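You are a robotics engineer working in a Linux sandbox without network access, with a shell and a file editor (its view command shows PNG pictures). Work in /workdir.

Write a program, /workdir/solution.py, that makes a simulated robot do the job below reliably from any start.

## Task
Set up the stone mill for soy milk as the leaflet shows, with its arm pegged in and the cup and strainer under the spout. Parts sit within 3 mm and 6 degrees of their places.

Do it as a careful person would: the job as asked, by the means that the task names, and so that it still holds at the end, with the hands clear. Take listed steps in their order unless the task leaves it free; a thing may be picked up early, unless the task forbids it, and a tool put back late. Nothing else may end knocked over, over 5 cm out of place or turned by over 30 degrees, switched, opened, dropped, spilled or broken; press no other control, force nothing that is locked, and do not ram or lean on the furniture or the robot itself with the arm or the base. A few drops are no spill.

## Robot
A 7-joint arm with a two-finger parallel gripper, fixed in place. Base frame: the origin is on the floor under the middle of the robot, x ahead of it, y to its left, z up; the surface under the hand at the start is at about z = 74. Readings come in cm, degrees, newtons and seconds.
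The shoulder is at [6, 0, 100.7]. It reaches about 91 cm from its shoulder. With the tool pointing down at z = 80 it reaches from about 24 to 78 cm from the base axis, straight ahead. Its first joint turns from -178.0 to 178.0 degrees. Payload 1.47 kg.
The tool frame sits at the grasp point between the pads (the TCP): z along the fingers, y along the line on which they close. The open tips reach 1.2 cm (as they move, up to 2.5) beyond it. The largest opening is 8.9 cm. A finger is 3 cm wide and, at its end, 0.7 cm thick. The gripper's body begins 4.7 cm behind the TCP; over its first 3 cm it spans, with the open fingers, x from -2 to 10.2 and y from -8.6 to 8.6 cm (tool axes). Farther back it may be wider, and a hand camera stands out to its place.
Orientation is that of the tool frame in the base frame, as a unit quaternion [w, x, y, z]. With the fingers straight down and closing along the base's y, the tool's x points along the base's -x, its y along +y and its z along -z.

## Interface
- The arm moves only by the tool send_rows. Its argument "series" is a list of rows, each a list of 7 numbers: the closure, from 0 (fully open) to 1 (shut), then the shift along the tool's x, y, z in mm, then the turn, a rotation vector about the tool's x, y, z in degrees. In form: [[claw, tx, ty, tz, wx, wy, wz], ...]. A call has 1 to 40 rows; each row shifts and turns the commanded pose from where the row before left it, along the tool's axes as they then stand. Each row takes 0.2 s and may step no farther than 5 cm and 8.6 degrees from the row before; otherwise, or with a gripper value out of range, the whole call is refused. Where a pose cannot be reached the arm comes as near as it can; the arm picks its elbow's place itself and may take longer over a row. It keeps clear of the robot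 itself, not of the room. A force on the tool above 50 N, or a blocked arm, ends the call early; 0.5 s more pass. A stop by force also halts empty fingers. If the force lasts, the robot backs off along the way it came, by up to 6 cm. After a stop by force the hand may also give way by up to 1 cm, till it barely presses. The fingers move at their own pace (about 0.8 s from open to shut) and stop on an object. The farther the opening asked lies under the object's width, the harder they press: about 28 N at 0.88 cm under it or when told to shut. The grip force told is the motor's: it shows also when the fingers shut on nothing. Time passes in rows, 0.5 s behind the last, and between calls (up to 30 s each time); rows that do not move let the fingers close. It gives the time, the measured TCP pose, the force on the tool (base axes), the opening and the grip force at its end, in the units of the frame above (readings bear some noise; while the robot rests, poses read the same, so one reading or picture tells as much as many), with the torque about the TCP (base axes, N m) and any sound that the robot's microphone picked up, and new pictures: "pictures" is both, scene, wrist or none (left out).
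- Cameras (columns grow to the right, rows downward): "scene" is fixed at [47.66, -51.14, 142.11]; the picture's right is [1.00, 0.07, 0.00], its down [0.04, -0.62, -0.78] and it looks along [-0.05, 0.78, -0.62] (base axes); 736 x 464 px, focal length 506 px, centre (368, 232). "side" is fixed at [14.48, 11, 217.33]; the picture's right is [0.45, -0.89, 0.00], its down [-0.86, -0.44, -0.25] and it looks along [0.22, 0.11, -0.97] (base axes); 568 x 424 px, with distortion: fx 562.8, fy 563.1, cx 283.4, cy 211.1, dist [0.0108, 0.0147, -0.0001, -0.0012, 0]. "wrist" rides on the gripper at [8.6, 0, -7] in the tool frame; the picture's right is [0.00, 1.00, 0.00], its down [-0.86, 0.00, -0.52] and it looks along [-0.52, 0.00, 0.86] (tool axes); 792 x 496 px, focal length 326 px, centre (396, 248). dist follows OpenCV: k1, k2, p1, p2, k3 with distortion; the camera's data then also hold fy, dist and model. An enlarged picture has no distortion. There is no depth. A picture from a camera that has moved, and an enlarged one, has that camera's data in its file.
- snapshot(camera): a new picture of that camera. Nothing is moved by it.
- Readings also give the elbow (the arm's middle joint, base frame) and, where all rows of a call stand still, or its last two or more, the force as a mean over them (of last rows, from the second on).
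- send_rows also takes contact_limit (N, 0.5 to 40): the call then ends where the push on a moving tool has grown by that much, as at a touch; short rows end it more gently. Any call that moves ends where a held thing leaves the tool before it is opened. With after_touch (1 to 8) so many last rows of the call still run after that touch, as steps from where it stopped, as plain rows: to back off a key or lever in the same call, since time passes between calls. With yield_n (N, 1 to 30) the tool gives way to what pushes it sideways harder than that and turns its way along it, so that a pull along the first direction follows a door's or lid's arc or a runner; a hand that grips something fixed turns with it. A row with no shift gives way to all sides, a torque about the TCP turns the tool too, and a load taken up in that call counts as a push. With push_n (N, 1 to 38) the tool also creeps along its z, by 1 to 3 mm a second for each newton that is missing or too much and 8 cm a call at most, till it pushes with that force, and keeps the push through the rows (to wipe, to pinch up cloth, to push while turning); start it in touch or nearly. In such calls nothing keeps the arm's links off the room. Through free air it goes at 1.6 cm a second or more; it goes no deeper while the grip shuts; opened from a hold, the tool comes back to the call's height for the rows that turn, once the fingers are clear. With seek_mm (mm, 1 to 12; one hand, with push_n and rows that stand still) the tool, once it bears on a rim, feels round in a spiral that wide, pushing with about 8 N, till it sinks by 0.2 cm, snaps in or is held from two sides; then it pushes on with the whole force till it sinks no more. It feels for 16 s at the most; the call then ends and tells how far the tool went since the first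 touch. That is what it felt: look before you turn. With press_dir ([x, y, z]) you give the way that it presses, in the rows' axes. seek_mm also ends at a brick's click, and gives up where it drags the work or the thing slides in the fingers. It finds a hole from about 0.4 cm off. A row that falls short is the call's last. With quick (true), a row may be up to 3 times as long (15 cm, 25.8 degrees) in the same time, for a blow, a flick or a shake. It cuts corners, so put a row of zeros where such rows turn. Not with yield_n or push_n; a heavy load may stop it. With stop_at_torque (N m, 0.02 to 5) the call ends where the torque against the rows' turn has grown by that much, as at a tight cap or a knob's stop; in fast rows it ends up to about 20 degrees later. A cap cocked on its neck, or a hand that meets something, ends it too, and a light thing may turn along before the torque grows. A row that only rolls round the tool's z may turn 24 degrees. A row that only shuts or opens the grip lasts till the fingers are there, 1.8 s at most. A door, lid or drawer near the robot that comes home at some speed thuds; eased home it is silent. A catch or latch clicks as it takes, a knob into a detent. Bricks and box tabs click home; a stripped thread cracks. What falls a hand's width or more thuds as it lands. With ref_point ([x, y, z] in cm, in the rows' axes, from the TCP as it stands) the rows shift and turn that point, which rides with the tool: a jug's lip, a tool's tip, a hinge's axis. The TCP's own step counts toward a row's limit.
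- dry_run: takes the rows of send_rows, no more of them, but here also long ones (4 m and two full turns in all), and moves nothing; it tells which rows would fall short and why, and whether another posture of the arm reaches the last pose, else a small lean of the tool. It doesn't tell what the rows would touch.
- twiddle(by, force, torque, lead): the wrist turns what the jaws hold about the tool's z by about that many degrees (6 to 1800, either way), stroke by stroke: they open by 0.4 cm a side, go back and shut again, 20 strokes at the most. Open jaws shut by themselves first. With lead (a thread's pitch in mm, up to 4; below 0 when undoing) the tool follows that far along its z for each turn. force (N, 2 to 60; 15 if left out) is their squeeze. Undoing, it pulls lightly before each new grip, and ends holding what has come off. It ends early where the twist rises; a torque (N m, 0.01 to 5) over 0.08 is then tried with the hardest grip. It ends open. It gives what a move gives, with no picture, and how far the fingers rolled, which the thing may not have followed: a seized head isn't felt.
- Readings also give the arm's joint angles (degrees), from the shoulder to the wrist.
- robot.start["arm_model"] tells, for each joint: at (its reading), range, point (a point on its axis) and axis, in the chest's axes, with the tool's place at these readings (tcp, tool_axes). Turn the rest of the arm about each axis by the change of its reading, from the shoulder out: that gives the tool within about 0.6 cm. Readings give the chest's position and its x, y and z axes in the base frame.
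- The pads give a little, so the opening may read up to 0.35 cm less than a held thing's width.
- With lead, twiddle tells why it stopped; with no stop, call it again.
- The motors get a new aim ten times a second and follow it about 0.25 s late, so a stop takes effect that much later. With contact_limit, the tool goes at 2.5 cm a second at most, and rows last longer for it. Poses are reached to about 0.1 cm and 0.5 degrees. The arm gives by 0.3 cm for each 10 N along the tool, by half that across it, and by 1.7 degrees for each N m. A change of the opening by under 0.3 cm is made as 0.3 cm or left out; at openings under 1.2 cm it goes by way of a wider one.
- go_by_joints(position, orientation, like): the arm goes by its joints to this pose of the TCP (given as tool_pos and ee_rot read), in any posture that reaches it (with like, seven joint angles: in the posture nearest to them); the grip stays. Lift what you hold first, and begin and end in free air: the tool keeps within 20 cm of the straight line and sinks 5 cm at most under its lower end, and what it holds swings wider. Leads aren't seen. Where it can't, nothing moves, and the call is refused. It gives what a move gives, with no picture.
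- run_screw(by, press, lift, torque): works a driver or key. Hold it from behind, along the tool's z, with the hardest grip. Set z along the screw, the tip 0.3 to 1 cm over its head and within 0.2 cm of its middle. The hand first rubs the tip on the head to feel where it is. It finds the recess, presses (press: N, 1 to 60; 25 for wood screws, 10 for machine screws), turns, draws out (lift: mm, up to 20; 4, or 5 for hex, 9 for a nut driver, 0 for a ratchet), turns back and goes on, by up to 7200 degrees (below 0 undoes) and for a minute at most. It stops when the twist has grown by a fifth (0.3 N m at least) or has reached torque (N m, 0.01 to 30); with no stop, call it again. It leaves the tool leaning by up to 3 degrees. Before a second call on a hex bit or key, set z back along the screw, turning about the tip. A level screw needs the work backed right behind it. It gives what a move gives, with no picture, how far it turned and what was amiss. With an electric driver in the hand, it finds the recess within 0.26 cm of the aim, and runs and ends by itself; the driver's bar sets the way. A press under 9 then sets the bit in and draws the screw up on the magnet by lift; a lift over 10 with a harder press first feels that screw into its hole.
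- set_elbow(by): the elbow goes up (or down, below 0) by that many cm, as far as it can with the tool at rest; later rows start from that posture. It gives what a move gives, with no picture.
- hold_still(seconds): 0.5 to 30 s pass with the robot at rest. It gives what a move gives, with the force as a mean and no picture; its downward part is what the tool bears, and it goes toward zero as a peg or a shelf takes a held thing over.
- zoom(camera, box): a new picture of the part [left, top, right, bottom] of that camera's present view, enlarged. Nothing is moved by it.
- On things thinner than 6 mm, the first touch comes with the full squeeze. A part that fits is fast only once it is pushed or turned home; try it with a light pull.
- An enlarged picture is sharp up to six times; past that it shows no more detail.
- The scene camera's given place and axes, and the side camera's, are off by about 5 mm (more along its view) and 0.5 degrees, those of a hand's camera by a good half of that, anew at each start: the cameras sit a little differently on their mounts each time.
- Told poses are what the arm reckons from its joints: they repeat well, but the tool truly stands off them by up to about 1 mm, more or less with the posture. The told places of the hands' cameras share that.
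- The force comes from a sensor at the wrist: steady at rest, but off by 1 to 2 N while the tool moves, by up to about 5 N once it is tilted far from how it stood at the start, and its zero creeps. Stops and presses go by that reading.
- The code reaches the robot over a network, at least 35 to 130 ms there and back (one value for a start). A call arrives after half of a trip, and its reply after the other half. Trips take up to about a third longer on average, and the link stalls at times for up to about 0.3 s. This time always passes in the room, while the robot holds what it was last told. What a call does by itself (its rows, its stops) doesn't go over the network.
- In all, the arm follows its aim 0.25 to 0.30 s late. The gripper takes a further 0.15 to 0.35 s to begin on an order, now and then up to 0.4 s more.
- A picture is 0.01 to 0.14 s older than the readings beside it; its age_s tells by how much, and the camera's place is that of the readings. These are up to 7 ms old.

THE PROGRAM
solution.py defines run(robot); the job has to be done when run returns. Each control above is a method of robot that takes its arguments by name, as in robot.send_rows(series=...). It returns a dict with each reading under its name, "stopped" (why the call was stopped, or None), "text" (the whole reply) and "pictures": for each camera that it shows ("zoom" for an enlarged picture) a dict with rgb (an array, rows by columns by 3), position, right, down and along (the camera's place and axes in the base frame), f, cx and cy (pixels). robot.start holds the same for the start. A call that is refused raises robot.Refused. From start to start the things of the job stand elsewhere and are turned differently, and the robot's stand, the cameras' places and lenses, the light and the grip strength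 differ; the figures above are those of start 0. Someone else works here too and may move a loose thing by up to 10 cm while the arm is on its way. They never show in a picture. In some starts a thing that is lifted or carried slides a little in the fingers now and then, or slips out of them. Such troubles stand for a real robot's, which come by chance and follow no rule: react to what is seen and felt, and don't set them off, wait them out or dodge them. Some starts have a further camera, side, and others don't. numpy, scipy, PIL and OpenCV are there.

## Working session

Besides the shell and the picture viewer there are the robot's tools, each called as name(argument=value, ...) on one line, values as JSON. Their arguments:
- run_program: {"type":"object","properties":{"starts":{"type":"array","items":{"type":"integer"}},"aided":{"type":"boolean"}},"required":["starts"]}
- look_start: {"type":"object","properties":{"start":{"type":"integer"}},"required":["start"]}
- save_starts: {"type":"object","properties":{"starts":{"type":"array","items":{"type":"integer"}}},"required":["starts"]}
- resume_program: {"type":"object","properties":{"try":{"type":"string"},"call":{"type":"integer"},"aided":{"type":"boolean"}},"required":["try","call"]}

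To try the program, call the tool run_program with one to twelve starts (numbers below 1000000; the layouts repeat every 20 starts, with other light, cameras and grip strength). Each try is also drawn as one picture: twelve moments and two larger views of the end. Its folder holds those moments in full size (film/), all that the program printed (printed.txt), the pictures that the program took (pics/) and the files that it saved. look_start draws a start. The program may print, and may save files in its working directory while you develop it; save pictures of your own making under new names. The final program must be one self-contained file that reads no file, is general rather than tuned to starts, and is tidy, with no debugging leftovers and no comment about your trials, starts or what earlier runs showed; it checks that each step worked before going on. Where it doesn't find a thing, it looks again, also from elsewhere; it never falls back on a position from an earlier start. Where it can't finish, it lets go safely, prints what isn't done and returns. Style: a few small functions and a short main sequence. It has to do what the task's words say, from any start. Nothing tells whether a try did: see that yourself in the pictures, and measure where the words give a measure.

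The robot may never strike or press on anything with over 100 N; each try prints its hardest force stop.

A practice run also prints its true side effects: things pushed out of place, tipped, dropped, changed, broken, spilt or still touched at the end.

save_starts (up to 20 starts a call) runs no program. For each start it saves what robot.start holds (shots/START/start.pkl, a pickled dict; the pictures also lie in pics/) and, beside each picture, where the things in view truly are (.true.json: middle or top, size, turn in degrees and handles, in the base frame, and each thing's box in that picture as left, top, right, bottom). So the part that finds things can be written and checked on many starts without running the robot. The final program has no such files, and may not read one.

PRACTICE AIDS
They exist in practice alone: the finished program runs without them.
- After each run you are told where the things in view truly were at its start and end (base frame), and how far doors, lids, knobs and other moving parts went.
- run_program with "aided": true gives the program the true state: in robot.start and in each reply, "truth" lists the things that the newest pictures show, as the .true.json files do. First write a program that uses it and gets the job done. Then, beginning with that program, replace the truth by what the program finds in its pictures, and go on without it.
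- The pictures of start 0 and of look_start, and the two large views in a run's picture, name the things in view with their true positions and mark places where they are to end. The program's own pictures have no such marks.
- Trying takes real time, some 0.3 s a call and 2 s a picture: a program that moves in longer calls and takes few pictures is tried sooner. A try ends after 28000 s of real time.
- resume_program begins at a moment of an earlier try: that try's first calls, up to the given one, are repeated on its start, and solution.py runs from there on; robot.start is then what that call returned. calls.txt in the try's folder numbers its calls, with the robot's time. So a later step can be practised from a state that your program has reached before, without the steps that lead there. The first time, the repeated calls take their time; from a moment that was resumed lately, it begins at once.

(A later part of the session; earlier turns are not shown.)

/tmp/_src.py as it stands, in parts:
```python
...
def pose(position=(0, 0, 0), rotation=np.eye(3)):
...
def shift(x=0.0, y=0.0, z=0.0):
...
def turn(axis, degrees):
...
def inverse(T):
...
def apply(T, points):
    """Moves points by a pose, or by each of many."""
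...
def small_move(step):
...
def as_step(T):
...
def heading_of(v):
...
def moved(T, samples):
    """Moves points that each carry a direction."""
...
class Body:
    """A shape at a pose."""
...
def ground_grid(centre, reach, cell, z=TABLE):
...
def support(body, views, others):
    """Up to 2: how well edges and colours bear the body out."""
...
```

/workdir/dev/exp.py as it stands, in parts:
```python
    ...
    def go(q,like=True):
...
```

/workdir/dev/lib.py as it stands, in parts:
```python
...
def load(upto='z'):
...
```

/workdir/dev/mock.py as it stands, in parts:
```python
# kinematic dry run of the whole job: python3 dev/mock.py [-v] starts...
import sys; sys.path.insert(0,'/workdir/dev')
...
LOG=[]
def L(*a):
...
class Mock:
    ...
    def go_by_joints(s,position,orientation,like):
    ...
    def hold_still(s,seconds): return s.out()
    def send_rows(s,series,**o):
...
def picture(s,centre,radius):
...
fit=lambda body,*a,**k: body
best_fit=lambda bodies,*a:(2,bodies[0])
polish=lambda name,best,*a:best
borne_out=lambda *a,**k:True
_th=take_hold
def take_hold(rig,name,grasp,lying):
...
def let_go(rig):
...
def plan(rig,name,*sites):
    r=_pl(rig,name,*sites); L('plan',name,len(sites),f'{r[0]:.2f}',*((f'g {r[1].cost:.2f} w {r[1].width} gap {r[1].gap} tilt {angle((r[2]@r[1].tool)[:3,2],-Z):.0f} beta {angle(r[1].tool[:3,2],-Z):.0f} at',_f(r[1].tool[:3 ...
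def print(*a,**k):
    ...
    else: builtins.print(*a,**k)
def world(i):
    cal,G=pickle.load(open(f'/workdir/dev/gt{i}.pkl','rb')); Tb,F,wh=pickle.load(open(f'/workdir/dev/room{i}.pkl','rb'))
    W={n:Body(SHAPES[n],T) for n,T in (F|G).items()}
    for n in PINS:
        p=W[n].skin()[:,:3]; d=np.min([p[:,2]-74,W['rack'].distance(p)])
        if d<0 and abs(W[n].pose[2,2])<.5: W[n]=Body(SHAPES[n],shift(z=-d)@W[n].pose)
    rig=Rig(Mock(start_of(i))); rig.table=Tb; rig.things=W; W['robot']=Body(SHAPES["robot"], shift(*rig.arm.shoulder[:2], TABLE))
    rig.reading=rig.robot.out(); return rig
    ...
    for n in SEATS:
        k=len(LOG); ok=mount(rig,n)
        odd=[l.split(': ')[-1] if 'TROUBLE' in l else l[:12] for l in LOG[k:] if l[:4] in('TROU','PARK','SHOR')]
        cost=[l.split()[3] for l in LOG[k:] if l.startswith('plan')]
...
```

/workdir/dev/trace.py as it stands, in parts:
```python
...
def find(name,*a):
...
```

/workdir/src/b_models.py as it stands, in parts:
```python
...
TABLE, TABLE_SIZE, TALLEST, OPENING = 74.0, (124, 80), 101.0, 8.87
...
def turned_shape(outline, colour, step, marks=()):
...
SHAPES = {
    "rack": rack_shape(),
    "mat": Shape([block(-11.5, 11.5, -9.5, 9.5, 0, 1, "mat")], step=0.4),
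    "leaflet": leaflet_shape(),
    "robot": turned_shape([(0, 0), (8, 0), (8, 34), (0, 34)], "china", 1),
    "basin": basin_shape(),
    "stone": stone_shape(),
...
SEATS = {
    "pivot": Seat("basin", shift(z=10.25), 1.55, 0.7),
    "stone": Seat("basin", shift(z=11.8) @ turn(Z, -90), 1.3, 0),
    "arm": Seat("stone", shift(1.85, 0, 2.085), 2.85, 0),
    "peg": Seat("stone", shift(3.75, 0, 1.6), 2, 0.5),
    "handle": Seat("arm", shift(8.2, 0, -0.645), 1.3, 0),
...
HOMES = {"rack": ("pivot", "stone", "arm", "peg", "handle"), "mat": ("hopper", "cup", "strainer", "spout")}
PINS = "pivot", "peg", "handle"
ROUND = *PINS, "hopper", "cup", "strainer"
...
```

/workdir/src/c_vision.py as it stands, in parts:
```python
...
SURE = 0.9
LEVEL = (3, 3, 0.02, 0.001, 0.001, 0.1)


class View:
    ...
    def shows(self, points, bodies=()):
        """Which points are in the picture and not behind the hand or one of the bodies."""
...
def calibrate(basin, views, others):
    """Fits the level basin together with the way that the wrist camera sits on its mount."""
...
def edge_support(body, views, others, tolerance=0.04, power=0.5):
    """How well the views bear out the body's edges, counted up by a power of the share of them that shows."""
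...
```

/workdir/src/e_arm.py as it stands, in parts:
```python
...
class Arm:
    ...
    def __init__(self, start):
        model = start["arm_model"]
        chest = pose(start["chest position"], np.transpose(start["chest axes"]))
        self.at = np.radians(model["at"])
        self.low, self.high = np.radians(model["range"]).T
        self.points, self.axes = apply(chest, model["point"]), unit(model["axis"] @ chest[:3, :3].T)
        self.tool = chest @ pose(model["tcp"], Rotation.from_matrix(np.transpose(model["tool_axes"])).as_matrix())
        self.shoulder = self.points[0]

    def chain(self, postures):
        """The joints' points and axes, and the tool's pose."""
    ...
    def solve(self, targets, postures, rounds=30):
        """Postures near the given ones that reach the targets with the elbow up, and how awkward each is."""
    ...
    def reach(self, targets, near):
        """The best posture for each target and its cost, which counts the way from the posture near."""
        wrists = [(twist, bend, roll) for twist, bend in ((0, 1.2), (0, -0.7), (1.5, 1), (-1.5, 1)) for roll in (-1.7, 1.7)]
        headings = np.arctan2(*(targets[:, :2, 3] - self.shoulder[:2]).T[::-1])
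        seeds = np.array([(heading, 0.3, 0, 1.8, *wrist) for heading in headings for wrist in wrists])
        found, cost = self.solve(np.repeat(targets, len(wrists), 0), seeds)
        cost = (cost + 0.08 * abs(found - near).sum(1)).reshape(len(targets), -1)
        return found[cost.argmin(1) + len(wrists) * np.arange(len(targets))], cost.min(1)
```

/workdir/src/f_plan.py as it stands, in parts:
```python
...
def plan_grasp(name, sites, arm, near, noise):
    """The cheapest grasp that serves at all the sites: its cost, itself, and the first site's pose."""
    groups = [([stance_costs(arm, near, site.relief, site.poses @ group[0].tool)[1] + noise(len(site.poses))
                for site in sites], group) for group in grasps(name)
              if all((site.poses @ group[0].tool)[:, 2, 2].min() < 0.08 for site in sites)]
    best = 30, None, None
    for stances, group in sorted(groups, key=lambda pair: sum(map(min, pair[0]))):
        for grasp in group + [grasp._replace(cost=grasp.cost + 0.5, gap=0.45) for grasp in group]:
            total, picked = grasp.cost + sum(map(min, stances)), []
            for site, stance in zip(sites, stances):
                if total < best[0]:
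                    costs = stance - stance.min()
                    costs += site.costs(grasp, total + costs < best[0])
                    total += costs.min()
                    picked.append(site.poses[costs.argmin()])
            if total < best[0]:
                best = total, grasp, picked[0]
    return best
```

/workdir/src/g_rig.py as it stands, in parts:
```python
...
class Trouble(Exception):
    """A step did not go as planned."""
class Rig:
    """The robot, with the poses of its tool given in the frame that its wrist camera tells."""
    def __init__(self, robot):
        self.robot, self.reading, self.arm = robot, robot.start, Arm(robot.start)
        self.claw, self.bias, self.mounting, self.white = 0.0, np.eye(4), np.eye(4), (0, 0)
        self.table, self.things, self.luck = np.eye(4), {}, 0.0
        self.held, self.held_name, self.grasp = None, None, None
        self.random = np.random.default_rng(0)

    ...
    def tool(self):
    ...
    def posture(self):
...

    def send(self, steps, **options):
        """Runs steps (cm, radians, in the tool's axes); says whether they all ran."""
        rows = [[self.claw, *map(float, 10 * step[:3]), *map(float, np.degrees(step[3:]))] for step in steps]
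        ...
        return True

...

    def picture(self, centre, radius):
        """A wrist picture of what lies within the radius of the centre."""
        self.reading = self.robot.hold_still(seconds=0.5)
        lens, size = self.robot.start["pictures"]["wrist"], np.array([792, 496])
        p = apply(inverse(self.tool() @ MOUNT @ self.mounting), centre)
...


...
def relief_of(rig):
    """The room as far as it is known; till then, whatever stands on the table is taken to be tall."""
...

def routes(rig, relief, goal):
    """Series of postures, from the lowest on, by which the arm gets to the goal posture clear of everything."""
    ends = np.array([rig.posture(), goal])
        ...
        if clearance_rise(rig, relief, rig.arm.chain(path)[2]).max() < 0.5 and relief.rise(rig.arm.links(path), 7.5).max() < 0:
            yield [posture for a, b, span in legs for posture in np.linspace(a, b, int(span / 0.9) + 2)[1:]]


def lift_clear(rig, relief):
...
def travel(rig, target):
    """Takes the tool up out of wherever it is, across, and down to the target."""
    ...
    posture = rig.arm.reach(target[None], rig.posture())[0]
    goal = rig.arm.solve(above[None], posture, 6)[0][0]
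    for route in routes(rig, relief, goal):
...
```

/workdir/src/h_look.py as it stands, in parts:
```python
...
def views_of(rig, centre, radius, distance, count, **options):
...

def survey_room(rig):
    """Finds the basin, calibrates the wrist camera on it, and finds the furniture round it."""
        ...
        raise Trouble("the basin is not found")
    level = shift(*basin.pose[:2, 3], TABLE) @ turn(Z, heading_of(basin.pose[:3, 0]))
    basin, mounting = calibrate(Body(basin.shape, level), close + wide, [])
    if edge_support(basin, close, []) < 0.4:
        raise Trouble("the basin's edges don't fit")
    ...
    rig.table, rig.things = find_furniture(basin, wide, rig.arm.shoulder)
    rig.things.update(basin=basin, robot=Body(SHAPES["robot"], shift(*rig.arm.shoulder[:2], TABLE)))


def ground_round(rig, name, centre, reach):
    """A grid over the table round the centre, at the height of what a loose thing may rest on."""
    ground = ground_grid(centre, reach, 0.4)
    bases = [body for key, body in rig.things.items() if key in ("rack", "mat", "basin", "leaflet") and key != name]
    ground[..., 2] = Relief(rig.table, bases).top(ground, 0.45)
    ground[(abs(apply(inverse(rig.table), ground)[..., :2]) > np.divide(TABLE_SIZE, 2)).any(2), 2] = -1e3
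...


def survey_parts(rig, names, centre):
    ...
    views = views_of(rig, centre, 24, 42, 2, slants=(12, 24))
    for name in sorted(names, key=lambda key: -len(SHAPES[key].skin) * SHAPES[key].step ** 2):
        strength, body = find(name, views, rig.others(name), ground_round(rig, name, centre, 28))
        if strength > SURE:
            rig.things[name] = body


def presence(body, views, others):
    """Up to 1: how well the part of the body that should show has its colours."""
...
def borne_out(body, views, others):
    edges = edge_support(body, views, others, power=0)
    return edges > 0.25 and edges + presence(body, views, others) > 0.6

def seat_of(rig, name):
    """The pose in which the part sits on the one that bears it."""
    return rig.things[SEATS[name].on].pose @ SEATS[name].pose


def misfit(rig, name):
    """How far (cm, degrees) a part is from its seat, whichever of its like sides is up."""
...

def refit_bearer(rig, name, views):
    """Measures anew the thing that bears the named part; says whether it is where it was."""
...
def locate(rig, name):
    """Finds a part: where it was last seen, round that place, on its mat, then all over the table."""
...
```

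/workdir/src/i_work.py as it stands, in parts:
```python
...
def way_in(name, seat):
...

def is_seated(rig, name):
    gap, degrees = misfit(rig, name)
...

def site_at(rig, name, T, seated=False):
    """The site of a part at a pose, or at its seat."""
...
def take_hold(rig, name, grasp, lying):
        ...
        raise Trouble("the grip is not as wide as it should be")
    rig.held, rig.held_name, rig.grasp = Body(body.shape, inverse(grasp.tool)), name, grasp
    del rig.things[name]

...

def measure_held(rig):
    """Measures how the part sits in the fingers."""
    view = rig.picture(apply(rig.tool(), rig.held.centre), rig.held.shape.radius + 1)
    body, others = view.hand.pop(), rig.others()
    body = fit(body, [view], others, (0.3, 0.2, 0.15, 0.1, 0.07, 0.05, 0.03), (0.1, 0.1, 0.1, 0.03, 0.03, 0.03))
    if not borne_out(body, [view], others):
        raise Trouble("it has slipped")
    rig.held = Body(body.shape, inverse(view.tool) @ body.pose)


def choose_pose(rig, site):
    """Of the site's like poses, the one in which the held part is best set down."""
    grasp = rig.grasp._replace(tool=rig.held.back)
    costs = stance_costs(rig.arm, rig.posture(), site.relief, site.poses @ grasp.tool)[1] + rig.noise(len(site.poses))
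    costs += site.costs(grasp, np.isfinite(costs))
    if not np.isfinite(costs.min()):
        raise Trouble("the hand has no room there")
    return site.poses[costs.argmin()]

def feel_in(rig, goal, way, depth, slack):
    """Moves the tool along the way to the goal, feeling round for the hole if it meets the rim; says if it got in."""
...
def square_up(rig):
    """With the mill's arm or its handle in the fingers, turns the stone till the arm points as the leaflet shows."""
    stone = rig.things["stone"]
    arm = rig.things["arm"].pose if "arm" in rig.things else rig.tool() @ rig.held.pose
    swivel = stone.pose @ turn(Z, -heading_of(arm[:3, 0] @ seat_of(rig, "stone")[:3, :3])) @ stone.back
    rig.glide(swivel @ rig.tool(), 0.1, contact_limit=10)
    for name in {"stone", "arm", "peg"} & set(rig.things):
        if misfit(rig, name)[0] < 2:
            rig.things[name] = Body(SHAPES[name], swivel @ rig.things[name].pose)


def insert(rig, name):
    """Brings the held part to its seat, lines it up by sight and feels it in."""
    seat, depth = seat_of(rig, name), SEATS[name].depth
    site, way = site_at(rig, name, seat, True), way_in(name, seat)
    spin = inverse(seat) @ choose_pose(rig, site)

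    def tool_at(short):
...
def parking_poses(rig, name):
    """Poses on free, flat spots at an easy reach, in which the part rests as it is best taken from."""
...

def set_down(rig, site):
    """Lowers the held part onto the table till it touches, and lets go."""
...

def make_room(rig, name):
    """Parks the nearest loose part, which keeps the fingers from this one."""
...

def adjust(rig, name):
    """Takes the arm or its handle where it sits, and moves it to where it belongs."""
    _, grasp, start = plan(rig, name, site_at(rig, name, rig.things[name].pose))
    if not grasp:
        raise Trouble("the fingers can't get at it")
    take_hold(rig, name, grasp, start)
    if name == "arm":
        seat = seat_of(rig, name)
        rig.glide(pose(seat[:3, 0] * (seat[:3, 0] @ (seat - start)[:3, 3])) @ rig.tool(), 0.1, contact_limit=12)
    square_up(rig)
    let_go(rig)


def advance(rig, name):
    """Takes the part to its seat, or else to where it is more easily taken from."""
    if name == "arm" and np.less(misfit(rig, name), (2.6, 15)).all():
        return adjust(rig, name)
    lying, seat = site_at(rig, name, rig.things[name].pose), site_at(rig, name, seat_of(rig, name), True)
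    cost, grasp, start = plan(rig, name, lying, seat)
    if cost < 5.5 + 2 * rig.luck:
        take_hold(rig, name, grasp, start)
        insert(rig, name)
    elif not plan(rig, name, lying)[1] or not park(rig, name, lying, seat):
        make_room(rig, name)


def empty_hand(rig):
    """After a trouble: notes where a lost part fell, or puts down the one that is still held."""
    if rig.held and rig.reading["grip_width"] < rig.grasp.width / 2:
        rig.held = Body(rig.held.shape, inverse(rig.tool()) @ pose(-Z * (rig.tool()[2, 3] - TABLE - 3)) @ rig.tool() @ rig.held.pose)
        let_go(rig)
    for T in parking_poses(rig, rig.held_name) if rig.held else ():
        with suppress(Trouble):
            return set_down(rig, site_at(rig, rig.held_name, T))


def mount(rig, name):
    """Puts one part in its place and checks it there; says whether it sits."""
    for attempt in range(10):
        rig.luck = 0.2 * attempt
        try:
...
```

```bash
cd /workdir && cat runs/012_start3/log.txt | cut -c1-420
```

```text
[43, 2, 2, 102, 0, 76, -135] -> [-20, -10, 0, 100, 0, 80, -60] [49, -16, 115] tilt 10 True ok [-18, -10, -1, 100, 0, 80, -60] None
[-18, -10, -1, 100, 0, 80, -60] -> [-50, -5, 0, 100, -20, 40, -30] [42, -48, 124] tilt 48 True ok [-43, -5, -7, 100, -20, 40, -30] None
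[-43, -5, -7, 100, -20, 40, -30] -> [-54, -4, -2, 106, -37, -3, -7] [46, -50, 133] tilt 80 True ok [-49, -4, -7, 106, -41, -3, -3] None
dry every row is in reach
[-49, -4, -7, 106, -41, -3, -3] -> [-47, -6, -6, 111, -81, -45, 33] [54, -26, 130] tilt 86 True ok [-47, -6, -7, 111, -81, -45, 33] None
[-47, -6, -7, 111, -81, -45, 33] -> [-47, -6, -6, 111, -81, -45, 33] [54, -26, 130] tilt 86 False ok [-46, -6, -7, 111, -81, -45, 33] None
[-46, -6, -7, 111, -81, -45, 33] -> [-54, -4, -2, 106, -37, -3, -7] [46, -50, 133] tilt 80 True ok [-46, -4, -10, 106, -39, -3, -5] None
[-46, -4, -10, 106, -39, -3, -5] -> [-53, -4, -2, 107, -42, -8, -2] [47, -48, 134] tilt 84 True ok [-46, -4, -9, 106, -43, -7, -2] None
[-46, -4, -9, 106, -43, -7, -2] -> [-52, -4, -3, 107, -48, -14, 3] [49, -45, 134] tilt 86 True ok [-51, -4, -4, 107, -48, -14, 2] None
[-51, -4, -4, 107, -48, -14, 2] -> [-51, -5, -4, 108, -54, -19, 8] [51, -42, 134] tilt 88 True ok [-48, -5, -7, 108, -53, -19, 7] None
[-48, -5, -7, 108, -53, -19, 7] -> [-50, -5, -4, 108, -59, -24, 13] [52, -39, 134] tilt 90 True ok [-46, -5, -8, 109, -58, -24, 11] None
[-46, -5, -8, 109, -58, -24, 11] -> [-50, -5, -4, 109, -64, -29, 18] [53, -36, 133] tilt 90 True ok [-44, -5, -10, 109, -64, -29, 18] None
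[-44, -5, -10, 109, -64, -29, 18] -> [-49, -6, -5, 110, -70, -34, 23] [54, -33, 132] tilt 89 True ok [-43, -6, -10, 110, -69, -34, 22] None
[-43, -6, -10, 110, -69, -34, 22] -> [-48, -6, -6, 110, -76, -40, 28] [54, -30, 131] tilt 88 True ok [-42, -6, -11, 110, -76, -40, 28] None
[-42, -6, -11, 110, -76, -40, 28] -> [-47, -6, -6, 111, -81, -45, 33] [54, -26, 130] tilt 86 True ok [-42, -6, -11, 112, -81, -44, 32] None
[-42, -6, -11, 112, -81, -44, 32] -> [-40, -10, 0, 100, 0, -15, 0] [49, -36, 152] tilt 105 True ok [-44, -10, 0, 100, -12, -15, 12] None
[-44, -10, 0, 100, -12, -15, 12] -> [-40, -10, 0, 100, 0, -30, 0] [46, -33, 157] tilt 120 True ok [-39, -10, -1, 100, 0, -30, 0] None
[-39, -10, -1, 100, 0, -30, 0] -> [-40, -10, 0, 100, 0, -45, -90] [42, -30, 161] tilt 135 True ok [-43, -10, 3, 100, 0, -45, -89] None
[-43, -10, 3, 100, 0, -45, -89] -> [-40, -10, 0, 100, 0, -45, 0] [42, -30, 161] tilt 135 True ok [-38, -10, -1, 100, 0, -45, 0] None
[-38, -10, -1, 100, 0, -45, 0] -> [-40, -10, 0, 100, 0, -45, 90] [42, -30, 161] tilt 135 True ok [-34, -10, -4, 100, 1, -45, 88] None
[-34, -10, -4, 100, 1, -45, 88] -> [-40, -10, 0, 100, 0, -45, 170] [42, -30, 161] tilt 135 True ok [-33, -10, -6, 100, 1, -45, 168] None
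[-33, -10, -6, 100, 1, -45, 168] -> [-40, -10, 0, 100, 0, -60, 0] [37, -26, 163] tilt 150 True ok [-42, -10, 2, 100, 0, -60, 0] None
[-42, -10, 2, 100, 0, -60, 0] -> [-40, -10, 0, 100, 0, -80, 0] [30, -20, 164] tilt 170 True ok [-42, -10, 2, 100, 0, -80, 0] None
[-42, -10, 2, 100, 0, -80, 0] -> [-40, -10, 0, 100, -30, -15, 0] [53, -31, 150] tilt 103 True ok [-38, -10, -2, 100, -30, -15, -1] None
[-38, -10, -2, 100, -30, -15, -1] -> [-40, -10, 0, 100, -30, -30, 0] [52, -26, 155] tilt 116 True ok [-37, -10, -3, 100, -30, -30, -1] None
[-37, -10, -3, 100, -30, -30, -1] -> [-40, -10, 0, 100, -30, -45, -90] [49, -21, 158] tilt 128 True ok [-41, -10, 1, 100, -30, -45, -90] None
[-41, -10, 1, 100, -30, -45, -90] -> [-40, -10, 0, 100, -30, -45, 0] [49, -21, 158] tilt 128 True ok [-34, -10, -5, 100, -29, -44, -2] None
[-34, -10, -5, 100, -29, -44, -2] -> [-40, -10, 0, 100, -30, -45, 90] [49, -21, 158] tilt 128 True ok [-37, -10, -2, 100, -29, -45, 89] None
[-37, -10, -2, 100, -29, -45, 89] -> [-40, -10, 0, 100, -30, -45, 170] [49, -21, 158] tilt 128 True ok [-37, -10, -2, 100, -29, -44, 169] None
[-37, -10, -2, 100, -29, -44, 169] -> [-40, -10, 0, 100, -30, -60, 0] [45, -16, 160] tilt 139 True ok [-43, -10, 2, 100, -30, -60, 1] None
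[-43, -10, 2, 100, -30, -60, 1] -> [-40, -10, 0, 100, -30, -80, 0] [38, -10, 160] tilt 149 True ok [-41, -10, 1, 100, -30, -80, 0] None
[-41, -10, 1, 100, -30, -80, 0] -> [-40, -10, 0, 100, -60, -15, 0] [57, -27, 145] tilt 97 True ok [-43, -10, 2, 100, -60, -15, 1] None
[-43, -10, 2, 100, -60, -15, 1] -> [-40, -10, 0, 100, -60, -30, 0] [56, -21, 148] tilt 104 True ok [-40, -10, 0, 100, -60, -30, 0] None
[-40, -10, 0, 100, -60, -30, 0] -> [-40, -10, 0, 100, -60, -45, -90] [54, -15, 150] tilt 111 True ok [-42, -10, 2, 100, -60, -45, -90] None
[-42, -10, 2, 100, -60, -45, -90] -> [-40, -10, 0, 100, -60, -45, 0] [54, -15, 150] tilt 111 True ok [-37, -10, -2, 100, -61, -45, 0] None
[-37, -10, -2, 100, -61, -45, 0] -> [-40, -10, 0, 100, -60, -45, 90] [54, -15, 150] tilt 111 True ok [-38, -10, -1, 100, -60, -45, 90] None
[-38, -10, -1, 100, -60, -45, 90] -> [-40, -10, 0, 100, -60, -45, 170] [54, -15, 150] tilt 111 True ok [-34, -10, -5, 100, -61, -44, 170] None
[-34, -10, -5, 100, -61, -44, 170] -> [-40, -10, 0, 100, -60, -60, 0] [51, -9, 151] tilt 116 True ok [-43, -10, 2, 100, -60, -60, 0] None
[-43, -10, 2, 100, -60, -60, 0] -> [-40, -10, 0, 100, -60, -80, 0] [44, -3, 151] tilt 120 True ok [-41, -10, 0, 100, -60, -80, 0] None
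[-41, -10, 0, 100, -60, -80, 0] -> [-40, -10, 0, 100, -90, -15, 0] [58, -26, 138] tilt 90 True ok [-40, -10, 0, 100, -90, -15, 0] None
[-40, -10, 0, 100, -90, -15, 0] -> [-40, -10, 0, 100, -90, -30, 0] [58, -19, 138] tilt 90 True ok [-38, -10, -2, 100, -90, -30, 0] None
[-38, -10, -2, 100, -90, -30, 0] -> [-40, -10, 0, 100, -90, -45, -90] [56, -12, 138] tilt 90 True ok [-35, -10, -4, 101, -90, -44, -91] None
[-35, -10, -4, 101, -90, -44, -91] -> [-40, -10, 0, 100, -90, -45, 0] [56, -12, 138] tilt 90 True ok [-34, -10, -5, 100, -91, -44, 0] None
[-34, -10, -5, 100, -91, -44, 0] -> [-40, -10, 0, 100, -90, -45, 90] [56, -12, 138] tilt 90 True ok [-38, -10, -2, 100, -91, -45, 90] None
[-38, -10, -2, 100, -91, -45, 90] -> [-40, -10, 0, 100, -90, -45, 170] [56, -12, 138] tilt 90 True ok [-37, -10, -3, 100, -91, -44, 170] None
[-37, -10, -3, 100, -91, -44, 170] -> [-40, -10, 0, 100, -90, -60, 0] [53, -6, 138] tilt 90 True ok [-38, -10, -2, 100, -90, -60, 0] None
[-38, -10, -2, 100, -90, -60, 0] -> [-40, -10, 0, 100, -90, -80, 0] [46, 0, 138] tilt 90 True ok [-36, -10, -4, 100, -90, -79, 0] None
[-36, -10, -4, 100, -90, -79, 0] -> [-40, -10, 0, 100, -120, -15, 0] [57, -27, 131] tilt 83 True ok [-44, -10, 3, 101, -116, -16, -3] None
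[-44, -10, 3, 101, -116, -16, -3] -> [-40, -10, 0, 100, -120, -30, 0] [56, -21, 129] tilt 76 True ok [-44, -10, 3, 101, -118, -30, -1] None
[-44, -10, 3, 101, -118, -30, -1] -> [-40, -10, 0, 100, -120, -45, -90] [54, -15, 127] tilt 69 True ok [-38, -10, -2, 100, -120, -45, -90] None
[-38, -10, -2, 100, -120, -45, -90] -> [-40, -10, 0, 100, -120, -45, 0] [54, -15, 127] tilt 69 True ok [-44, -10, 4, 100, -119, -46, -1] None
[-44, -10, 4, 100, -119, -46, -1] -> [-40, -10, 0, 100, -120, -45, 90] [54, -15, 127] tilt 69 True ok [-40, -10, 0, 100, -120, -45, 90] None
[-40, -10, 0, 100, -120, -45, 90] -> [-40, -10, 0, 100, -120, -45, 170] [54, -15, 127] tilt 69 True ok [-42, -10, 1, 100, -119, -45, 170] None
[-42, -10, 1, 100, -119, -45, 170] -> [-40, -10, 0, 100, -120, -60, 0] [51, -9, 126] tilt 64 True ok [-37, -10, -2, 100, -120, -60, 0] None
[-37, -10, -2, 100, -120, -60, 0] -> [-40, -10, 0, 100, -120, -80, 0] [44, -3, 125] tilt 61 True ok [-36, -10, -4, 100, -121, -79, 0] None
[-36, -10, -4, 100, -121, -79, 0] -> [-40, -10, 0, 100, 60, -15, 0] [41, -45, 145] tilt 97 True ok [-47, -11, 5, 102, 51, -14, 10] None
[-47, -11, 5, 102, 51, -14, 10] -> [-40, -10, 0, 100, 60, -30, 0] [35, -46, 148] tilt 104 True ok [-40, -10, 0, 100, 59, -30, 1] None
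[-40, -10, 0, 100, 59, -30, 1] -> [-40, -10, 0, 100, 60, -45, -90] [29, -45, 150] tilt 111 True ok [-39, -10, -1, 100, 60, -45, -90] None
[-39, -10, -1, 100, 60, -45, -90] -> [-40, -10, 0, 100, 60, -45, 0] [29, -45, 150] tilt 111 True ok [-36, -10, -3, 100, 60, -46, 0] None
[-36, -10, -3, 100, 60, -46, 0] -> [-40, -10, 0, 100, 60, -45, 90] [29, -45, 150] tilt 111 True ok [-39, -10, -1, 100, 60, -45, 89] None
[-39, -10, -1, 100, 60, -45, 89] -> [-40, -10, 0, 100, 60, -45, 170] [29, -45, 150] tilt 111 True ok [-36, -10, -3, 100, 60, -46, 169] None
[-36, -10, -3, 100, 60, -46, 169] -> [-40, -10, 0, 100, 60, -60, 0] [23, -42, 151] tilt 116 True ok [-43, -10, 3, 100, 60, -60, 0] None
[-43, -10, 3, 100, 60, -60, 0] -> [-40, -10, 0, 100, 60, -80, 0] [16, -37, 151] tilt 119 True ok [-44, -10, 4, 101, 60, -79, 0] None
[-44, -10, 4, 101, 60, -79, 0] -> [-40, -10, 0, 100, 90, -15, 0] [40, -47, 138] tilt 90 True ok [-35, -10, -4, 100, 88, -16, 2] None
[-35, -10, -4, 100, 88, -16, 2] -> [-40, -10, 0, 100, 90, -30, 0] [34, -48, 138] tilt 90 True ok [-36, -10, -3, 100, 89, -30, 0] None
[-36, -10, -3, 100, 89, -30, 0] -> [-40, -10, 0, 100, 90, -45, -90] [27, -47, 138] tilt 90 True ok [-37, -10, -3, 100, 89, -46, -90] None
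[-37, -10, -3, 100, 89, -46, -90] -> [-40, -10, 0, 100, 90, -45, 0] [27, -47, 138] tilt 90 True ok [-35, -10, -4, 100, 89, -46, 0] None
[-35, -10, -4, 100, 89, -46, 0] -> [-40, -10, 0, 100, 90, -45, 90] [27, -47, 138] tilt 90 True ok [-34, -10, -5, 100, 88, -46, 91] None
[-34, -10, -5, 100, 88, -46, 91] -> [-40, -10, 0, 100, 90, -45, 170] [27, -47, 138] tilt 90 True ok [-38, -10, -1, 100, 90, -46, 170] None
[-38, -10, -1, 100, 90, -46, 170] -> [-40, -10, 0, 100, 90, -60, 0] [21, -45, 138] tilt 90 True ok [-38, -10, -2, 100, 90, -60, 0] None
[-38, -10, -2, 100, 90, -60, 0] -> [-40, -10, 0, 100, 90, -80, 0] [13, -40, 138] tilt 90 True ok [-39, -10, -1, 100, 90, -80, 0] None
```

```bash
cd /workdir && cp -r src /tmp/src_v1 && python3 - <<'EOF'
import re
def sub(path, a, b, n=1):
    s=open(path).read(); assert s.count(a)>=1,(path,a); open(path,'w').write(s.replace(a,b) if n==0 else s.replace(a,b,n))
sub('src/b_models.py','''    "robot": turned_shape([(0, 0), (8, 0), (8, 34), (0, 34)], "china", 1),\n''','')
sub('src/e_arm.py','''        self.low, self.high = np.radians(model["range"]).T
''','''        self.low, self.high = np.radians(model["range"]).T
        self.low[5] = 0  # The wrist bends one way only, so that it never flips with a load.
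''')
sub('src/e_arm.py','''for twist, bend in ((0, 1.2), (0, -0.7), (1.5, 1), (-1.5, 1))''','''for twist, bend in ((0, 1.2), (1.5, 1), (-1.5, 1))''')
sub('src/f_plan.py','''its cost, itself, and the first site's pose."""''','''its cost, itself, and the pose picked at each site."""''')
sub('src/f_plan.py','best = total, grasp, picked[0]','best = total, grasp, picked')
sub('src/g_rig.py','''        self.table, self.things, self.luck = np.eye(4), {}, 0.0
        self.held, self.held_name, self.grasp = None, None, None
''','''        self.table, self.things, self.mounted, self.luck = np.eye(4), {}, set(), 0.0
        self.held, self.held_name, self.grasp, self.taken_from = None, None, None, None
''')
s=open('src/g_rig.py').read()
a=s.index('    def send(self'); b=s.index('    def picture(self')
s=s[:a]+'''    def note(self, reading):
        """Takes in a reply; says whether its call ran to the end, and raises if the fingers have lost their load."""
        self.reading = self.robot.hold_still(seconds=0.5) if self.held and reading["stopped"] else reading
        if self.held and self.reading["grip_width"] < 0.3:
            fallen = shift(z=TABLE + 3 - self.tool()[2, 3]) @ self.tool() @ self.held.pose
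            self.things[self.held_name], self.held = Body(self.held.shape, fallen), None
            raise Trouble("it has slipped out")
        return not reading["stopped"]

    def send(self, steps, **options):
        """Runs steps (cm, radians, in the tool's axes); says whether they all ran."""
        rows = [[self.claw, *map(float, 10 * step[:3]), *map(float, np.degrees(step[3:]))] for step in steps]
        return all(self.note(self.robot.send_rows(series=rows[k:k + 40], **options)) for k in range(0, len(rows), 40))

    def follow(self, poses, **options):
        return self.send([as_step(inverse(a) @ b) for a, b in zip(poses, poses[1:])], **options)

    def glide(self, target, pace=1.5, **options):
        """Goes straight to the target, at most pace cm to a row."""
        whole = as_step(inverse(self.tool()) @ target)
        count = int(max(np.linalg.norm(whole[:3]) / pace, np.linalg.norm(whole[3:]) / 0.07)) + 1
        return self.follow([small_move(whole * k / count) for k in range(count + 1)], **options)

    def grip(self, width):
        self.claw = float(np.clip(1 - width / OPENING, 0, 1))
        self.send([np.zeros(6)])

    def swing(self, posture):
        """Goes to a posture by the joints, or along the same way by rows if that is refused."""
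        tools = self.arm.chain(np.linspace(self.posture(), posture, 41))[2]
        x, y, z, w = Rotation.from_matrix(tools[-1, :3, :3]).as_quat().tolist()
        try:
            arrived = self.note(self.robot.go_by_joints(position=tools[-1, :3, 3].tolist(), orientation=[w, x, y, z],
                                                        like=np.degrees(posture).tolist()))
        except self.robot.Refused:
            arrived = self.follow(tools)
        if not arrived:
            raise Trouble("the arm was stopped on its way")

'''+s[b:]
s=s.replace('''        self.reading = self.robot.hold_still(seconds=0.5)
        lens''','''        self.note(self.robot.hold_still(seconds=0.5))
        lens''')
s=s.replace('''def routes(rig, relief, goal):
    """Series of postures, from the lowest on, by which the arm gets to the goal posture clear of everything."""''','''def route_to(rig, relief, goal):
    """The lowest series of postures by which the arm gets to the goal posture clear of everything."""''')
s=s.replace('''            yield [posture for a, b, span in legs for posture in np.linspace(a, b, int(span / 0.9) + 2)[1:]]
''','''            return [posture for a, b, span in legs for posture in np.linspace(a, b, int(span / 0.9) + 2)[1:]]
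    raise Trouble("no free way")
''')
a=s.index('    goal = rig.arm.solve(above')
s=s[:a]+'''    for posture in route_to(rig, relief, rig.arm.solve(above[None], posture, 6)[0][0]):
        rig.swing(posture)
    if above[2, 3] > target[2, 3] + 0.1 and not rig.glide(target, contact_limit=8):
        raise Trouble("the way down is blocked")
'''
open('src/g_rig.py','w').write(s)

sub('src/h_look.py','''    rig.things.update(basin=basin, robot=Body(SHAPES["robot"], shift(*rig.arm.shoulder[:2], TABLE)))''','''    rig.things["basin"] = basin''')
sub('src/h_look.py','''    bases = [body for key, body in rig.things.items() if key in ("rack", "mat", "basin", "leaflet") and key != name]
''','''    bases = [body for key, body in rig.things.items() if key not in SEATS or key in rig.mounted]
''')
sub('src/h_look.py','def ground_round(rig, name, centre, reach):','def ground_round(rig, centre, reach):')
sub('src/h_look.py','ground_round(rig, name, ','ground_round(rig, ',0)
sub('src/h_look.py','''    for name in sorted(names, key=lambda key: -len(SHAPES[key].skin) * SHAPES[key].step ** 2):
        strength, body = find(name, views, rig.others(name), ground_round(rig, centre, 28))
        if strength > SURE:
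            rig.things[name] = body
''','''    for name in sorted(names, key=lambda key: -len(SHAPES[key].skin) * SHAPES[key].step ** 2):
        strength, body = find(name, views, rig.others(name), ground_round(rig, centre, 28))
        if strength > SURE:
            rig.things[name] = body
''')
sub('src/h_look.py','return edges > 0.25 and edges + presence(body, views, others) > 0.6','return edges > 0.7 or edges > 0.25 and edges + presence(body, views, others) > 0.6')
open('src/h_look.py','a').write('''

def survey_mill(rig):
    """Measures the basin anew, wherever it now stands, and unlists the mounted parts that don't show in their seats."""
    old = rig.things["basin"]
    views = views_of(rig, old.centre, 24, 42, 3)
    basin = fit(old, views, rig.others("basin"), (0.3, 0.2, 0.1, 0.07, 0.05), LEVEL)
    if not borne_out(basin, views, rig.others("basin")):
        strength, basin = find("basin", views, [], ground_grid(old.centre, 20, 1))
        if strength < SURE:
            raise Trouble("the basin is not found")
        basin = fit(levelled(basin), views, [], (0.5, 0.3, 0.2, 0.1, 0.07, 0.05), LEVEL)
    for name in "basin", *rig.mounted:
        rig.things[name] = Body(SHAPES[name], basin.pose @ old.back @ rig.things[name].pose)
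    for name in [name for name in SEATS if name in rig.mounted and COVERS.get(name) not in rig.mounted]:
        rig.things[name] = fit(rig.things[name], views, rig.others(name), (0.3, 0.2, 0.1, 0.07, 0.05), NEAR)
        if not (borne_out(rig.things[name], views, rig.others(name)) and is_seated(rig, name)):
            rig.mounted.remove(name)
''')
sub('src/h_look.py','''    level = shift(*basin.pose[:2, 3], TABLE) @ turn(Z, heading_of(basin.pose[:3, 0]))
    basin, mounting = calibrate(Body(basin.shape, level), close + wide, [])
''','''    basin, mounting = calibrate(levelled(basin), close + wide, [])
''')
sub('src/h_look.py','''def survey_room(rig):''','''def levelled(basin):
    return Body(basin.shape, shift(*basin.pose[:2, 3], TABLE) @ turn(Z, heading_of(basin.pose[:3, 0])))


def survey_room(rig):''')
sub('src/h_look.py','''def refit_bearer(''','''def swivel_of(rig):
    """By how many degrees the mill's arm, held or not, points past the way that the leaflet shows."""
    arm = rig.things["arm"].pose if "arm" in rig.things else rig.tool() @ rig.held.pose
    return heading_of(apply(inverse(seat_of(rig, "stone")) @ arm, (8.2, 0, 0)))


def is_seated(rig, name):
    gap, degrees = misfit(rig, name)
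    if name == "handle" and abs(swivel_of(rig)) > 1.1:
        return False
    return gap < (0.2 if name == "arm" else 0.25) and degrees < (10 if name == "stone" else 5)


def refit_bearer(''')
sub('src/c_vision.py','LEVEL = (3, 3, 0.02, 0.001, 0.001, 0.1)\n','LEVEL, NEAR = (3, 3, 0.02, 0.001, 0.001, 0.1), (0.1, 0.1, 0.1, 0.03, 0.03, 0.03)\n')
sub('src/b_models.py','PINS = "pivot"','COVERS = {"pivot": "stone", "stone": "arm", "cup": "strainer"}\nPINS = "pivot"')

s=open('src/i_work.py').read()
a=s.index('def is_seated'); b=s.index('def site_at'); s=s[:a]+s[b:]
s=s.replace('''    rig.held, rig.held_name, rig.grasp = Body(body.shape, inverse(grasp.tool)), name, grasp
''','''    rig.held, rig.held_name, rig.grasp, rig.taken_from = Body(body.shape, inverse(grasp.tool)), name, grasp, seen.pose
''')
a=s.index('def measure_held'); b=s.index('def feel_in')
s=s[:a]+'''def measure_held(rig):
    """Measures how the part sits in the fingers, where it may have slid or swung."""
    view = rig.picture(apply(rig.tool(), rig.held.centre), rig.held.shape.radius + 1.5)
    first, others = view.hand.pop(), rig.others()
    body = fit(first, [view], others, (0.3, 0.2, 0.15, 0.1, 0.07, 0.05, 0.03), NEAR)
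    if edge_support(body, [view], others, power=0) < 0.55:
        slid = [Body(first.shape, view.tool @ shift(x, 0, z) @ turn(Y, degrees) @ rig.held.pose)
                for x, z, degrees in product((-0.6, 0, 0.6), (-0.3, 0.4, 1.1), (-15, 0, 15))]
        strength, rival = best_fit(slid, [view], others)
        if strength > support(body, [view], others) + 0.1:
            body = fit(rival, [view], others, (0.05, 0.03), NEAR)
    if not borne_out(body, [view], others):
        raise Trouble("it has slipped")
    rig.held = Body(body.shape, inverse(view.tool) @ body.pose)


'''+s[b:]
s=s.replace('''    arm = rig.things["arm"].pose if "arm" in rig.things else rig.tool() @ rig.held.pose
    swivel = stone.pose @ turn(Z, -heading_of(arm[:3, 0] @ seat_of(rig, "stone")[:3, :3])) @ stone.back
    rig.glide(swivel @ rig.tool(), 0.1, contact_limit=10)
    for name in {"stone", "arm", "peg"} & set(rig.things):
        if misfit(rig, name)[0] < 2:
            rig.things[name] = Body(SHAPES[name], swivel @ rig.things[name].pose)
''','''    swivel = stone.pose @ turn(Z, -swivel_of(rig)) @ stone.back
    rig.glide(swivel @ rig.tool(), 0.1, contact_limit=10)
    for name in {"stone", "arm", "peg"} & rig.mounted:
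        rig.things[name] = Body(SHAPES[name], swivel @ rig.things[name].pose)
''')
s=s.replace('''def insert(rig, name):
    """Brings the held part to its seat, lines it up by sight and feels it in."""
    seat, depth = seat_of(rig, name), SEATS[name].depth
    site, way = site_at(rig, name, seat, True), way_in(name, seat)
    spin = inverse(seat) @ choose_pose(rig, site)
''','''def insert(rig, name, site, goal):
    """Brings the held part to its seat, turned as at the goal, lines it up by sight and feels it in."""
    seat, depth = seat_of(rig, name), SEATS[name].depth
    way, spin = way_in(name, seat), inverse(seat) @ goal
''')
a=s.index('def set_down'); b=s.index('def make_room')
s=s[:a]+'''def set_down(rig, T):
    """Lowers the held part to this pose, or till it touches, and lets go."""
    travel(rig, shift(z=2) @ T @ rig.held.back)
    with suppress(Trouble):
        measure_held(rig)
    if rig.held:
        rig.glide(shift(z=1.6) @ T @ rig.held.back, 0.3, contact_limit=5)
        rig.glide(shift(z=-0.4) @ T @ rig.held.back, 0.1, contact_limit=3)
        let_go(rig)


def park(rig, name, lying, seat=None):
    """Moves a part to a free spot, from which it can go on to its seat if that is given; says whether it could."""
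    options = []
    for T in parking_poses(rig, name):
        site = site_at(rig, name, T)
        cost, grasp, poses = plan(rig, name, lying, site)
        if grasp:
            options.append((cost + (plan(rig, name, site, seat)[0] if seat else 0), grasp, poses))
            if options[-1][0] < 9:
                break
    if options:
        _, grasp, (start, goal) = min(options, key=lambda option: option[0])
        take_hold(rig, name, grasp, start)
        set_down(rig, goal)
    return bool(options)


'''+s[b:]
a=s.index('def adjust')
s=s[:a]+'''def adjust(rig, name):
    """Takes the arm or its handle where it sits, and moves it to where it belongs."""
    _, grasp, poses = plan(rig, name, site_at(rig, name, rig.things[name].pose))
    if not grasp:
        raise Trouble("the fingers can't get at it")
    take_hold(rig, name, grasp, poses[0])
    if name == "arm" and "peg" not in rig.mounted:
        seat = seat_of(rig, name)
        rig.glide(pose(seat[:3, 0] * (seat[:3, 0] @ (seat - poses[0])[:3, 3])) @ rig.tool(), 0.1, contact_limit=12)
    square_up(rig)
    let_go(rig)


def advance(rig, name):
    """Takes the part to its seat, or else to where it is more easily taken from."""
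    if np.less(misfit(rig, name), {"arm": (2.6, 15), "handle": (0.25, 5)}.get(name, 0)).all():
        return adjust(rig, name)
    lying, seat = site_at(rig, name, rig.things[name].pose), site_at(rig, name, seat_of(rig, name), True)
    cost, grasp, poses = plan(rig, name, lying, seat)
    if cost < 5.5 + 2 * rig.luck:
        take_hold(rig, name, grasp, poses[0])
        insert(rig, name, seat, poses[1])
    elif not plan(rig, name, lying)[1] or not park(rig, name, lying, seat):
        make_room(rig, name)


def recover(rig, name):
    """After a trouble: puts back what is held and, if that was not the first, looks at all that may have been moved."""
    if rig.held:
        set_down(rig, rig.taken_from)
    survey_mill(rig)
    for mat, names in HOMES.items():
        if name in names and rig.luck > 0.3:
            survey_parts(rig, set(names) - rig.mounted, rig.things[mat].centre)


def mount(rig, name):
    """Puts one part in its place and checks it there."""
    troubled = False
    for attempt in range(10):
        rig.luck = 0.2 * attempt
        try:
            if troubled:
                recover(rig, name)
            troubled = False
            locate(rig, name)
            if is_seated(rig, name):
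                return rig.mounted.add(name)
            advance(rig, name)
        except (Trouble, rig.robot.Refused):
            troubled = True
    raise Trouble(f"the {name} could not be put in place")


def survey(rig):
    """Finds the room and the parts, with other views if it fails."""
    for attempt in range(3):
        rig.luck = attempt
        with suppress(Trouble, rig.robot.Refused):
            survey_room(rig)
            for mat in "mat", "rack":
                survey_parts(rig, HOMES[mat], rig.things[mat].centre)
            return
    raise Trouble("the mill is not found")


def stand_clear(rig):
    """Puts back what is still held and raises the hand."""
    with suppress(Trouble, rig.robot.Refused):
        if rig.held:
            set_down(rig, rig.taken_from)
    with suppress(Trouble, rig.robot.Refused):
        lift_clear(rig, relief_of(rig))


def run(robot):
    rig = Rig(robot)
    try:
        survey(rig)
        for _ in range(3):
            for name in SEATS:
                if name not in rig.mounted:
                    mount(rig, name)
            survey_mill(rig)
            if rig.mounted == set(SEATS):
                break
    except (Trouble, robot.Refused) as trouble:
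        print(f"Stopped: {trouble}.")
    stand_clear(rig)
    missing = [name for name in SEATS if name not in rig.mounted]
    print(f"Not seen in place: {', '.join(missing)}." if missing else "The mill is set up.")
'''
open('src/i_work.py','w').write(s)

# dev tools
sub('dev/trace.py','r[2]@r[1].tool','r[2][0]@r[1].tool')
sub('dev/mock.py','r[2]@r[1].tool','r[2][0]@r[1].tool')
sub('dev/mock.py','''; W['robot']=Body(SHAPES["robot"], shift(*rig.arm.shoulder[:2], TABLE))''','')
sub('dev/mock.py','''        k=len(LOG); ok=mount(rig,n)
''','''        k=len(LOG); ok=True
        try: mount(rig,n)
        except Trouble: ok=False
''')
sub('dev/mock.py','def world(i):','''_ti=Trouble.__init__
Trouble.__init__=lambda s,m:(L('TROUBLE',m),None)[1]
survey_parts=lambda *a:None
def world(i):''')
sub('dev/mock.py',"l.split(': ')[-1] if","l[8:] if")
EOF
cat > dev/both.sh <<'EOF'
#!/bin/bash
# usage: both.sh script  -> runs on all 20 layouts in two processes
(python3 $1 /tmp/o1.png $(seq 0 9) > /tmp/l1 2>&1 &  python3 $1 /tmp/o2.png $(seq 10 19) > /tmp/l2 2>&1; wait); cat /tmp/l1 /tmp/l2 | sed 's/np.float64//g'
EOF
python3 dev/build.py; time dev/both.sh dev/mock.py | cut -c1-420
```

```text
1586 lines
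Traceback (most recent call last):
  File "/workdir/dev/mock.py", line 71, in <module>
    try: mount(rig,n)
         ~~~~~^^^^^^^
  File "/tmp/_src.py", line 1544, in mount
    advance(rig, name)
    ~~~~~~~^^^^^^^^^^^
  File "/tmp/_src.py", line 1517, in advance
    insert(rig, name, seat, poses[1])
    ~~~~~~^^^^^^^^^^^^^^^^^^^^^^^^^^^
  File "/tmp/_src.py", line 1421, in insert
    measure_held(rig)
    ~~~~~~~~~~~~^^^^^
  File "/tmp/_src.py", line 1381, in measure_held
    if edge_support(body, [view], others, power=0) < 0.55:
       ~~~~~~~~~~~~^^^^^^^^^^^^^^^^^^^^^^^^^^^^^^^
  File "/tmp/_src.py", line 564, in edge_support
    edges = view.visible_edges(body, others)
            ^^^^^^^^^^^^^^^^^^
AttributeError: 'types.SimpleNamespace' object has no attribute 'visible_edges'
Traceback (most recent call last):
  File "/workdir/dev/mock.py", line 71, in <module>
    try: mount(rig,n)
         ~~~~~^^^^^^^
  File "/tmp/_src.py", line 1544, in mount
    advance(rig, name)
    ~~~~~~~^^^^^^^^^^^
  File "/tmp/_src.py", line 1517, in advance
    insert(rig, name, seat, poses[1])
    ~~~~~~^^^^^^^^^^^^^^^^^^^^^^^^^^^
  File "/tmp/_src.py", line 1421, in insert
    measure_held(rig)
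    ~~~~~~~~~~~~^^^^^
  File "/tmp/_src.py", line 1381, in measure_held
    if edge_support(body, [view], others, power=0) < 0.55:
       ~~~~~~~~~~~~^^^^^^^^^^^^^^^^^^^^^^^^^^^^^^^
  File "/tmp/_src.py", line 564, in edge_support
    edges = view.visible_edges(body, others)
            ^^^^^^^^^^^^^^^^^^
AttributeError: 'types.SimpleNamespace' object has no attribute 'visible_edges'
real	0m8.517s
user	0m15.576s
sys	0m0.187s
```

```bash
cd /workdir && sed -i 's/^borne_out=lambda \*a,\*\*k:True/borne_out=lambda *a,**k:True\nedge_support=lambda *a,**k:1/' dev/mock.py && time dev/both.sh dev/mock.py | cut -c1-420
```

```text
Still running in the background as job /tmp/bash_jobs.1000/c120d588b593 (pid 3557).
```

```bash
cat /tmp/l1 /tmp/l2 | cut -c1-420
```

```text
0 | 270s 312 calls | handle FAILED ['30.00', '0.71', '3.62', '30.00', '3.31'] ['PARKED handl', 'PARKED handl', 'PARKED handl', 'PARKED handl']
1 | 259s 312 calls | handle FAILED ['30.00', '0.81', '3.83', '30.00', '2.47'] ['PARKED handl', 'PARKED handl', 'PARKED handl', 'PARKED handl']
10 | 243s 307 calls | peg ['4.49'] [] | handle FAILED ['30.00', '1.31', '1.70', '30.00', '1.70'] ['PARKED handl', 'PARKED handl', 'PARKED handl', 'PARKED handl']
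11 | 223s 311 calls | peg ['4.87'] [] | handle FAILED ['30.00', '0.69', '3.41', '30.00', '4.49'] ['PARKED handl', 'PARKED handl', 'PARKED handl', 'PARKED handl']
```

```bash
cd /workdir && kill -- -$(cat /tmp/bash_jobs.1000/c120d588b593/pid); python3 - <<'EOF'
def sub(path, a, b, n=1):
    s=open(path).read(); assert s.count(a)>=1,(path,a); open(path,'w').write(s.replace(a,b) if n==0 else s.replace(a,b,n))
sub('src/h_look.py','''    """The pose in which the part sits on the one that bears it."""
    return rig.things[SEATS[name].on].pose @ SEATS[name].pose
''','''    """The pose in which the part sits on the one that bears it, which may be the arm with either face up."""
    bearer = rig.things[SEATS[name].on].pose
    return bearer @ turn(X, 180 * (name == "handle" and bearer[2, 2] < 0)) @ SEATS[name].pose
''')
EOF
timeout 560 dev/both.sh dev/mock.py | cut -c1-420; cat /tmp/l1 /tmp/l2 | cut -c1-420
```

```text
0 | 43s 272 calls
1 | 45s 264 calls
2 | 75s 311 calls | pivot ['30.00', '30.00', '1.97', '30.00', '2.96'] ['PARKED handl', 'PARKED pivot']
3 | 41s 275 calls | strainer ['2.66'] ['no free way']
4 | 41s 255 calls
5 | 65s 304 calls | peg ['30.00', '5.99', '6.14', '3.61', '6.47'] ['PARKED peg'] | spout ['2.84'] ['SHORT [35 -2', 'SHORT [35 -2', 'SHORT [35 -2', 'SHORT [35 -2']
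6 | 45s 253 calls
7 | 73s 501 calls | spout FAILED ['1.67', '1.73', '2.35', '2.33', '2.52'] ['no free way', 'PARKED spout', 'no free way', 'PARKED spout']
8 | 57s 296 calls | peg ['6.06', '3.27', '3.41', '3.49', '3.45'] ['PARKED peg'] | strainer ['2.48'] ['no free way', 'no free way', 'no free way', 'no free way']
9 | 41s 267 calls | peg ['5.28'] []
10 | 45s 266 calls | peg ['4.49'] []
11 | 44s 256 calls | peg ['4.87'] [] | cup ['1.58'] ['no free way']
12 | 47s 285 calls | peg ['4.34'] [] | handle ['30.00', '1.40', '2.19', '1.98', '2.04'] ['PARKED handl']
13 | 44s 294 calls | peg ['4.44'] [] | cup ['30.00', '1.46', '1.90', '1.58', '1.71'] ['PARKED cup']
14 | 59s 286 calls | peg ['6.83', '3.20', '3.40', '3.54', '3.71'] ['PARKED peg'] | spout FAILED ['1.71'] ['no free way', 'PARKED spout', 'no free way', 'no free way']
15 | 44s 305 calls | pivot ['4.81'] [] | peg ['5.65', '1.88', '2.25', '3.53', '3.94'] ['PARKED peg']
16 | 38s 253 calls | peg ['4.58'] []
17 | 48s 275 calls | arm ['30.00', '2.85', '3.28', '2.00', '1.96'] ['PARKED arm']
18 | 40s 290 calls
19 | 46s 282 calls | peg ['30.00', '3.22', '3.37', '3.99', '4.12'] ['PARKED peg']
0 | 43s 272 calls
1 | 45s 264 calls
2 | 75s 311 calls | pivot ['30.00', '30.00', '1.97', '30.00', '2.96'] ['PARKED handl', 'PARKED pivot']
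3 | 41s 275 calls | strainer ['2.66'] ['no free way']
4 | 41s 255 calls
5 | 65s 304 calls | peg ['30.00', '5.99', '6.14', '3.61', '6.47'] ['PARKED peg'] | spout ['2.84'] ['SHORT [35 -2', 'SHORT [35 -2', 'SHORT [35 -2', 'SHORT [35 -2']
6 | 45s 253 calls
7 | 73s 501 calls | spout FAILED ['1.67', '1.73', '2.35', '2.33', '2.52'] ['no free way', 'PARKED spout', 'no free way', 'PARKED spout']
8 | 57s 296 calls | peg ['6.06', '3.27', '3.41', '3.49', '3.45'] ['PARKED peg'] | strainer ['2.48'] ['no free way', 'no free way', 'no free way', 'no free way']
9 | 41s 267 calls | peg ['5.28'] []
10 | 45s 266 calls | peg ['4.49'] []
11 | 44s 256 calls | peg ['4.87'] [] | cup ['1.58'] ['no free way']
12 | 47s 285 calls | peg ['4.34'] [] | handle ['30.00', '1.40', '2.19', '1.98', '2.04'] ['PARKED handl']
13 | 44s 294 calls | peg ['4.44'] [] | cup ['30.00', '1.46', '1.90', '1.58', '1.71'] ['PARKED cup']
14 | 59s 286 calls | peg ['6.83', '3.20', '3.40', '3.54', '3.71'] ['PARKED peg'] | spout FAILED ['1.71'] ['no free way', 'PARKED spout', 'no free way', 'no free way']
15 | 44s 305 calls | pivot ['4.81'] [] | peg ['5.65', '1.88', '2.25', '3.53', '3.94'] ['PARKED peg']
16 | 38s 253 calls | peg ['4.58'] []
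17 | 48s 275 calls | arm ['30.00', '2.85', '3.28', '2.00', '1.96'] ['PARKED arm']
18 | 40s 290 calls
19 | 46s 282 calls | peg ['30.00', '3.22', '3.37', '3.99', '4.12'] ['PARKED peg']
```

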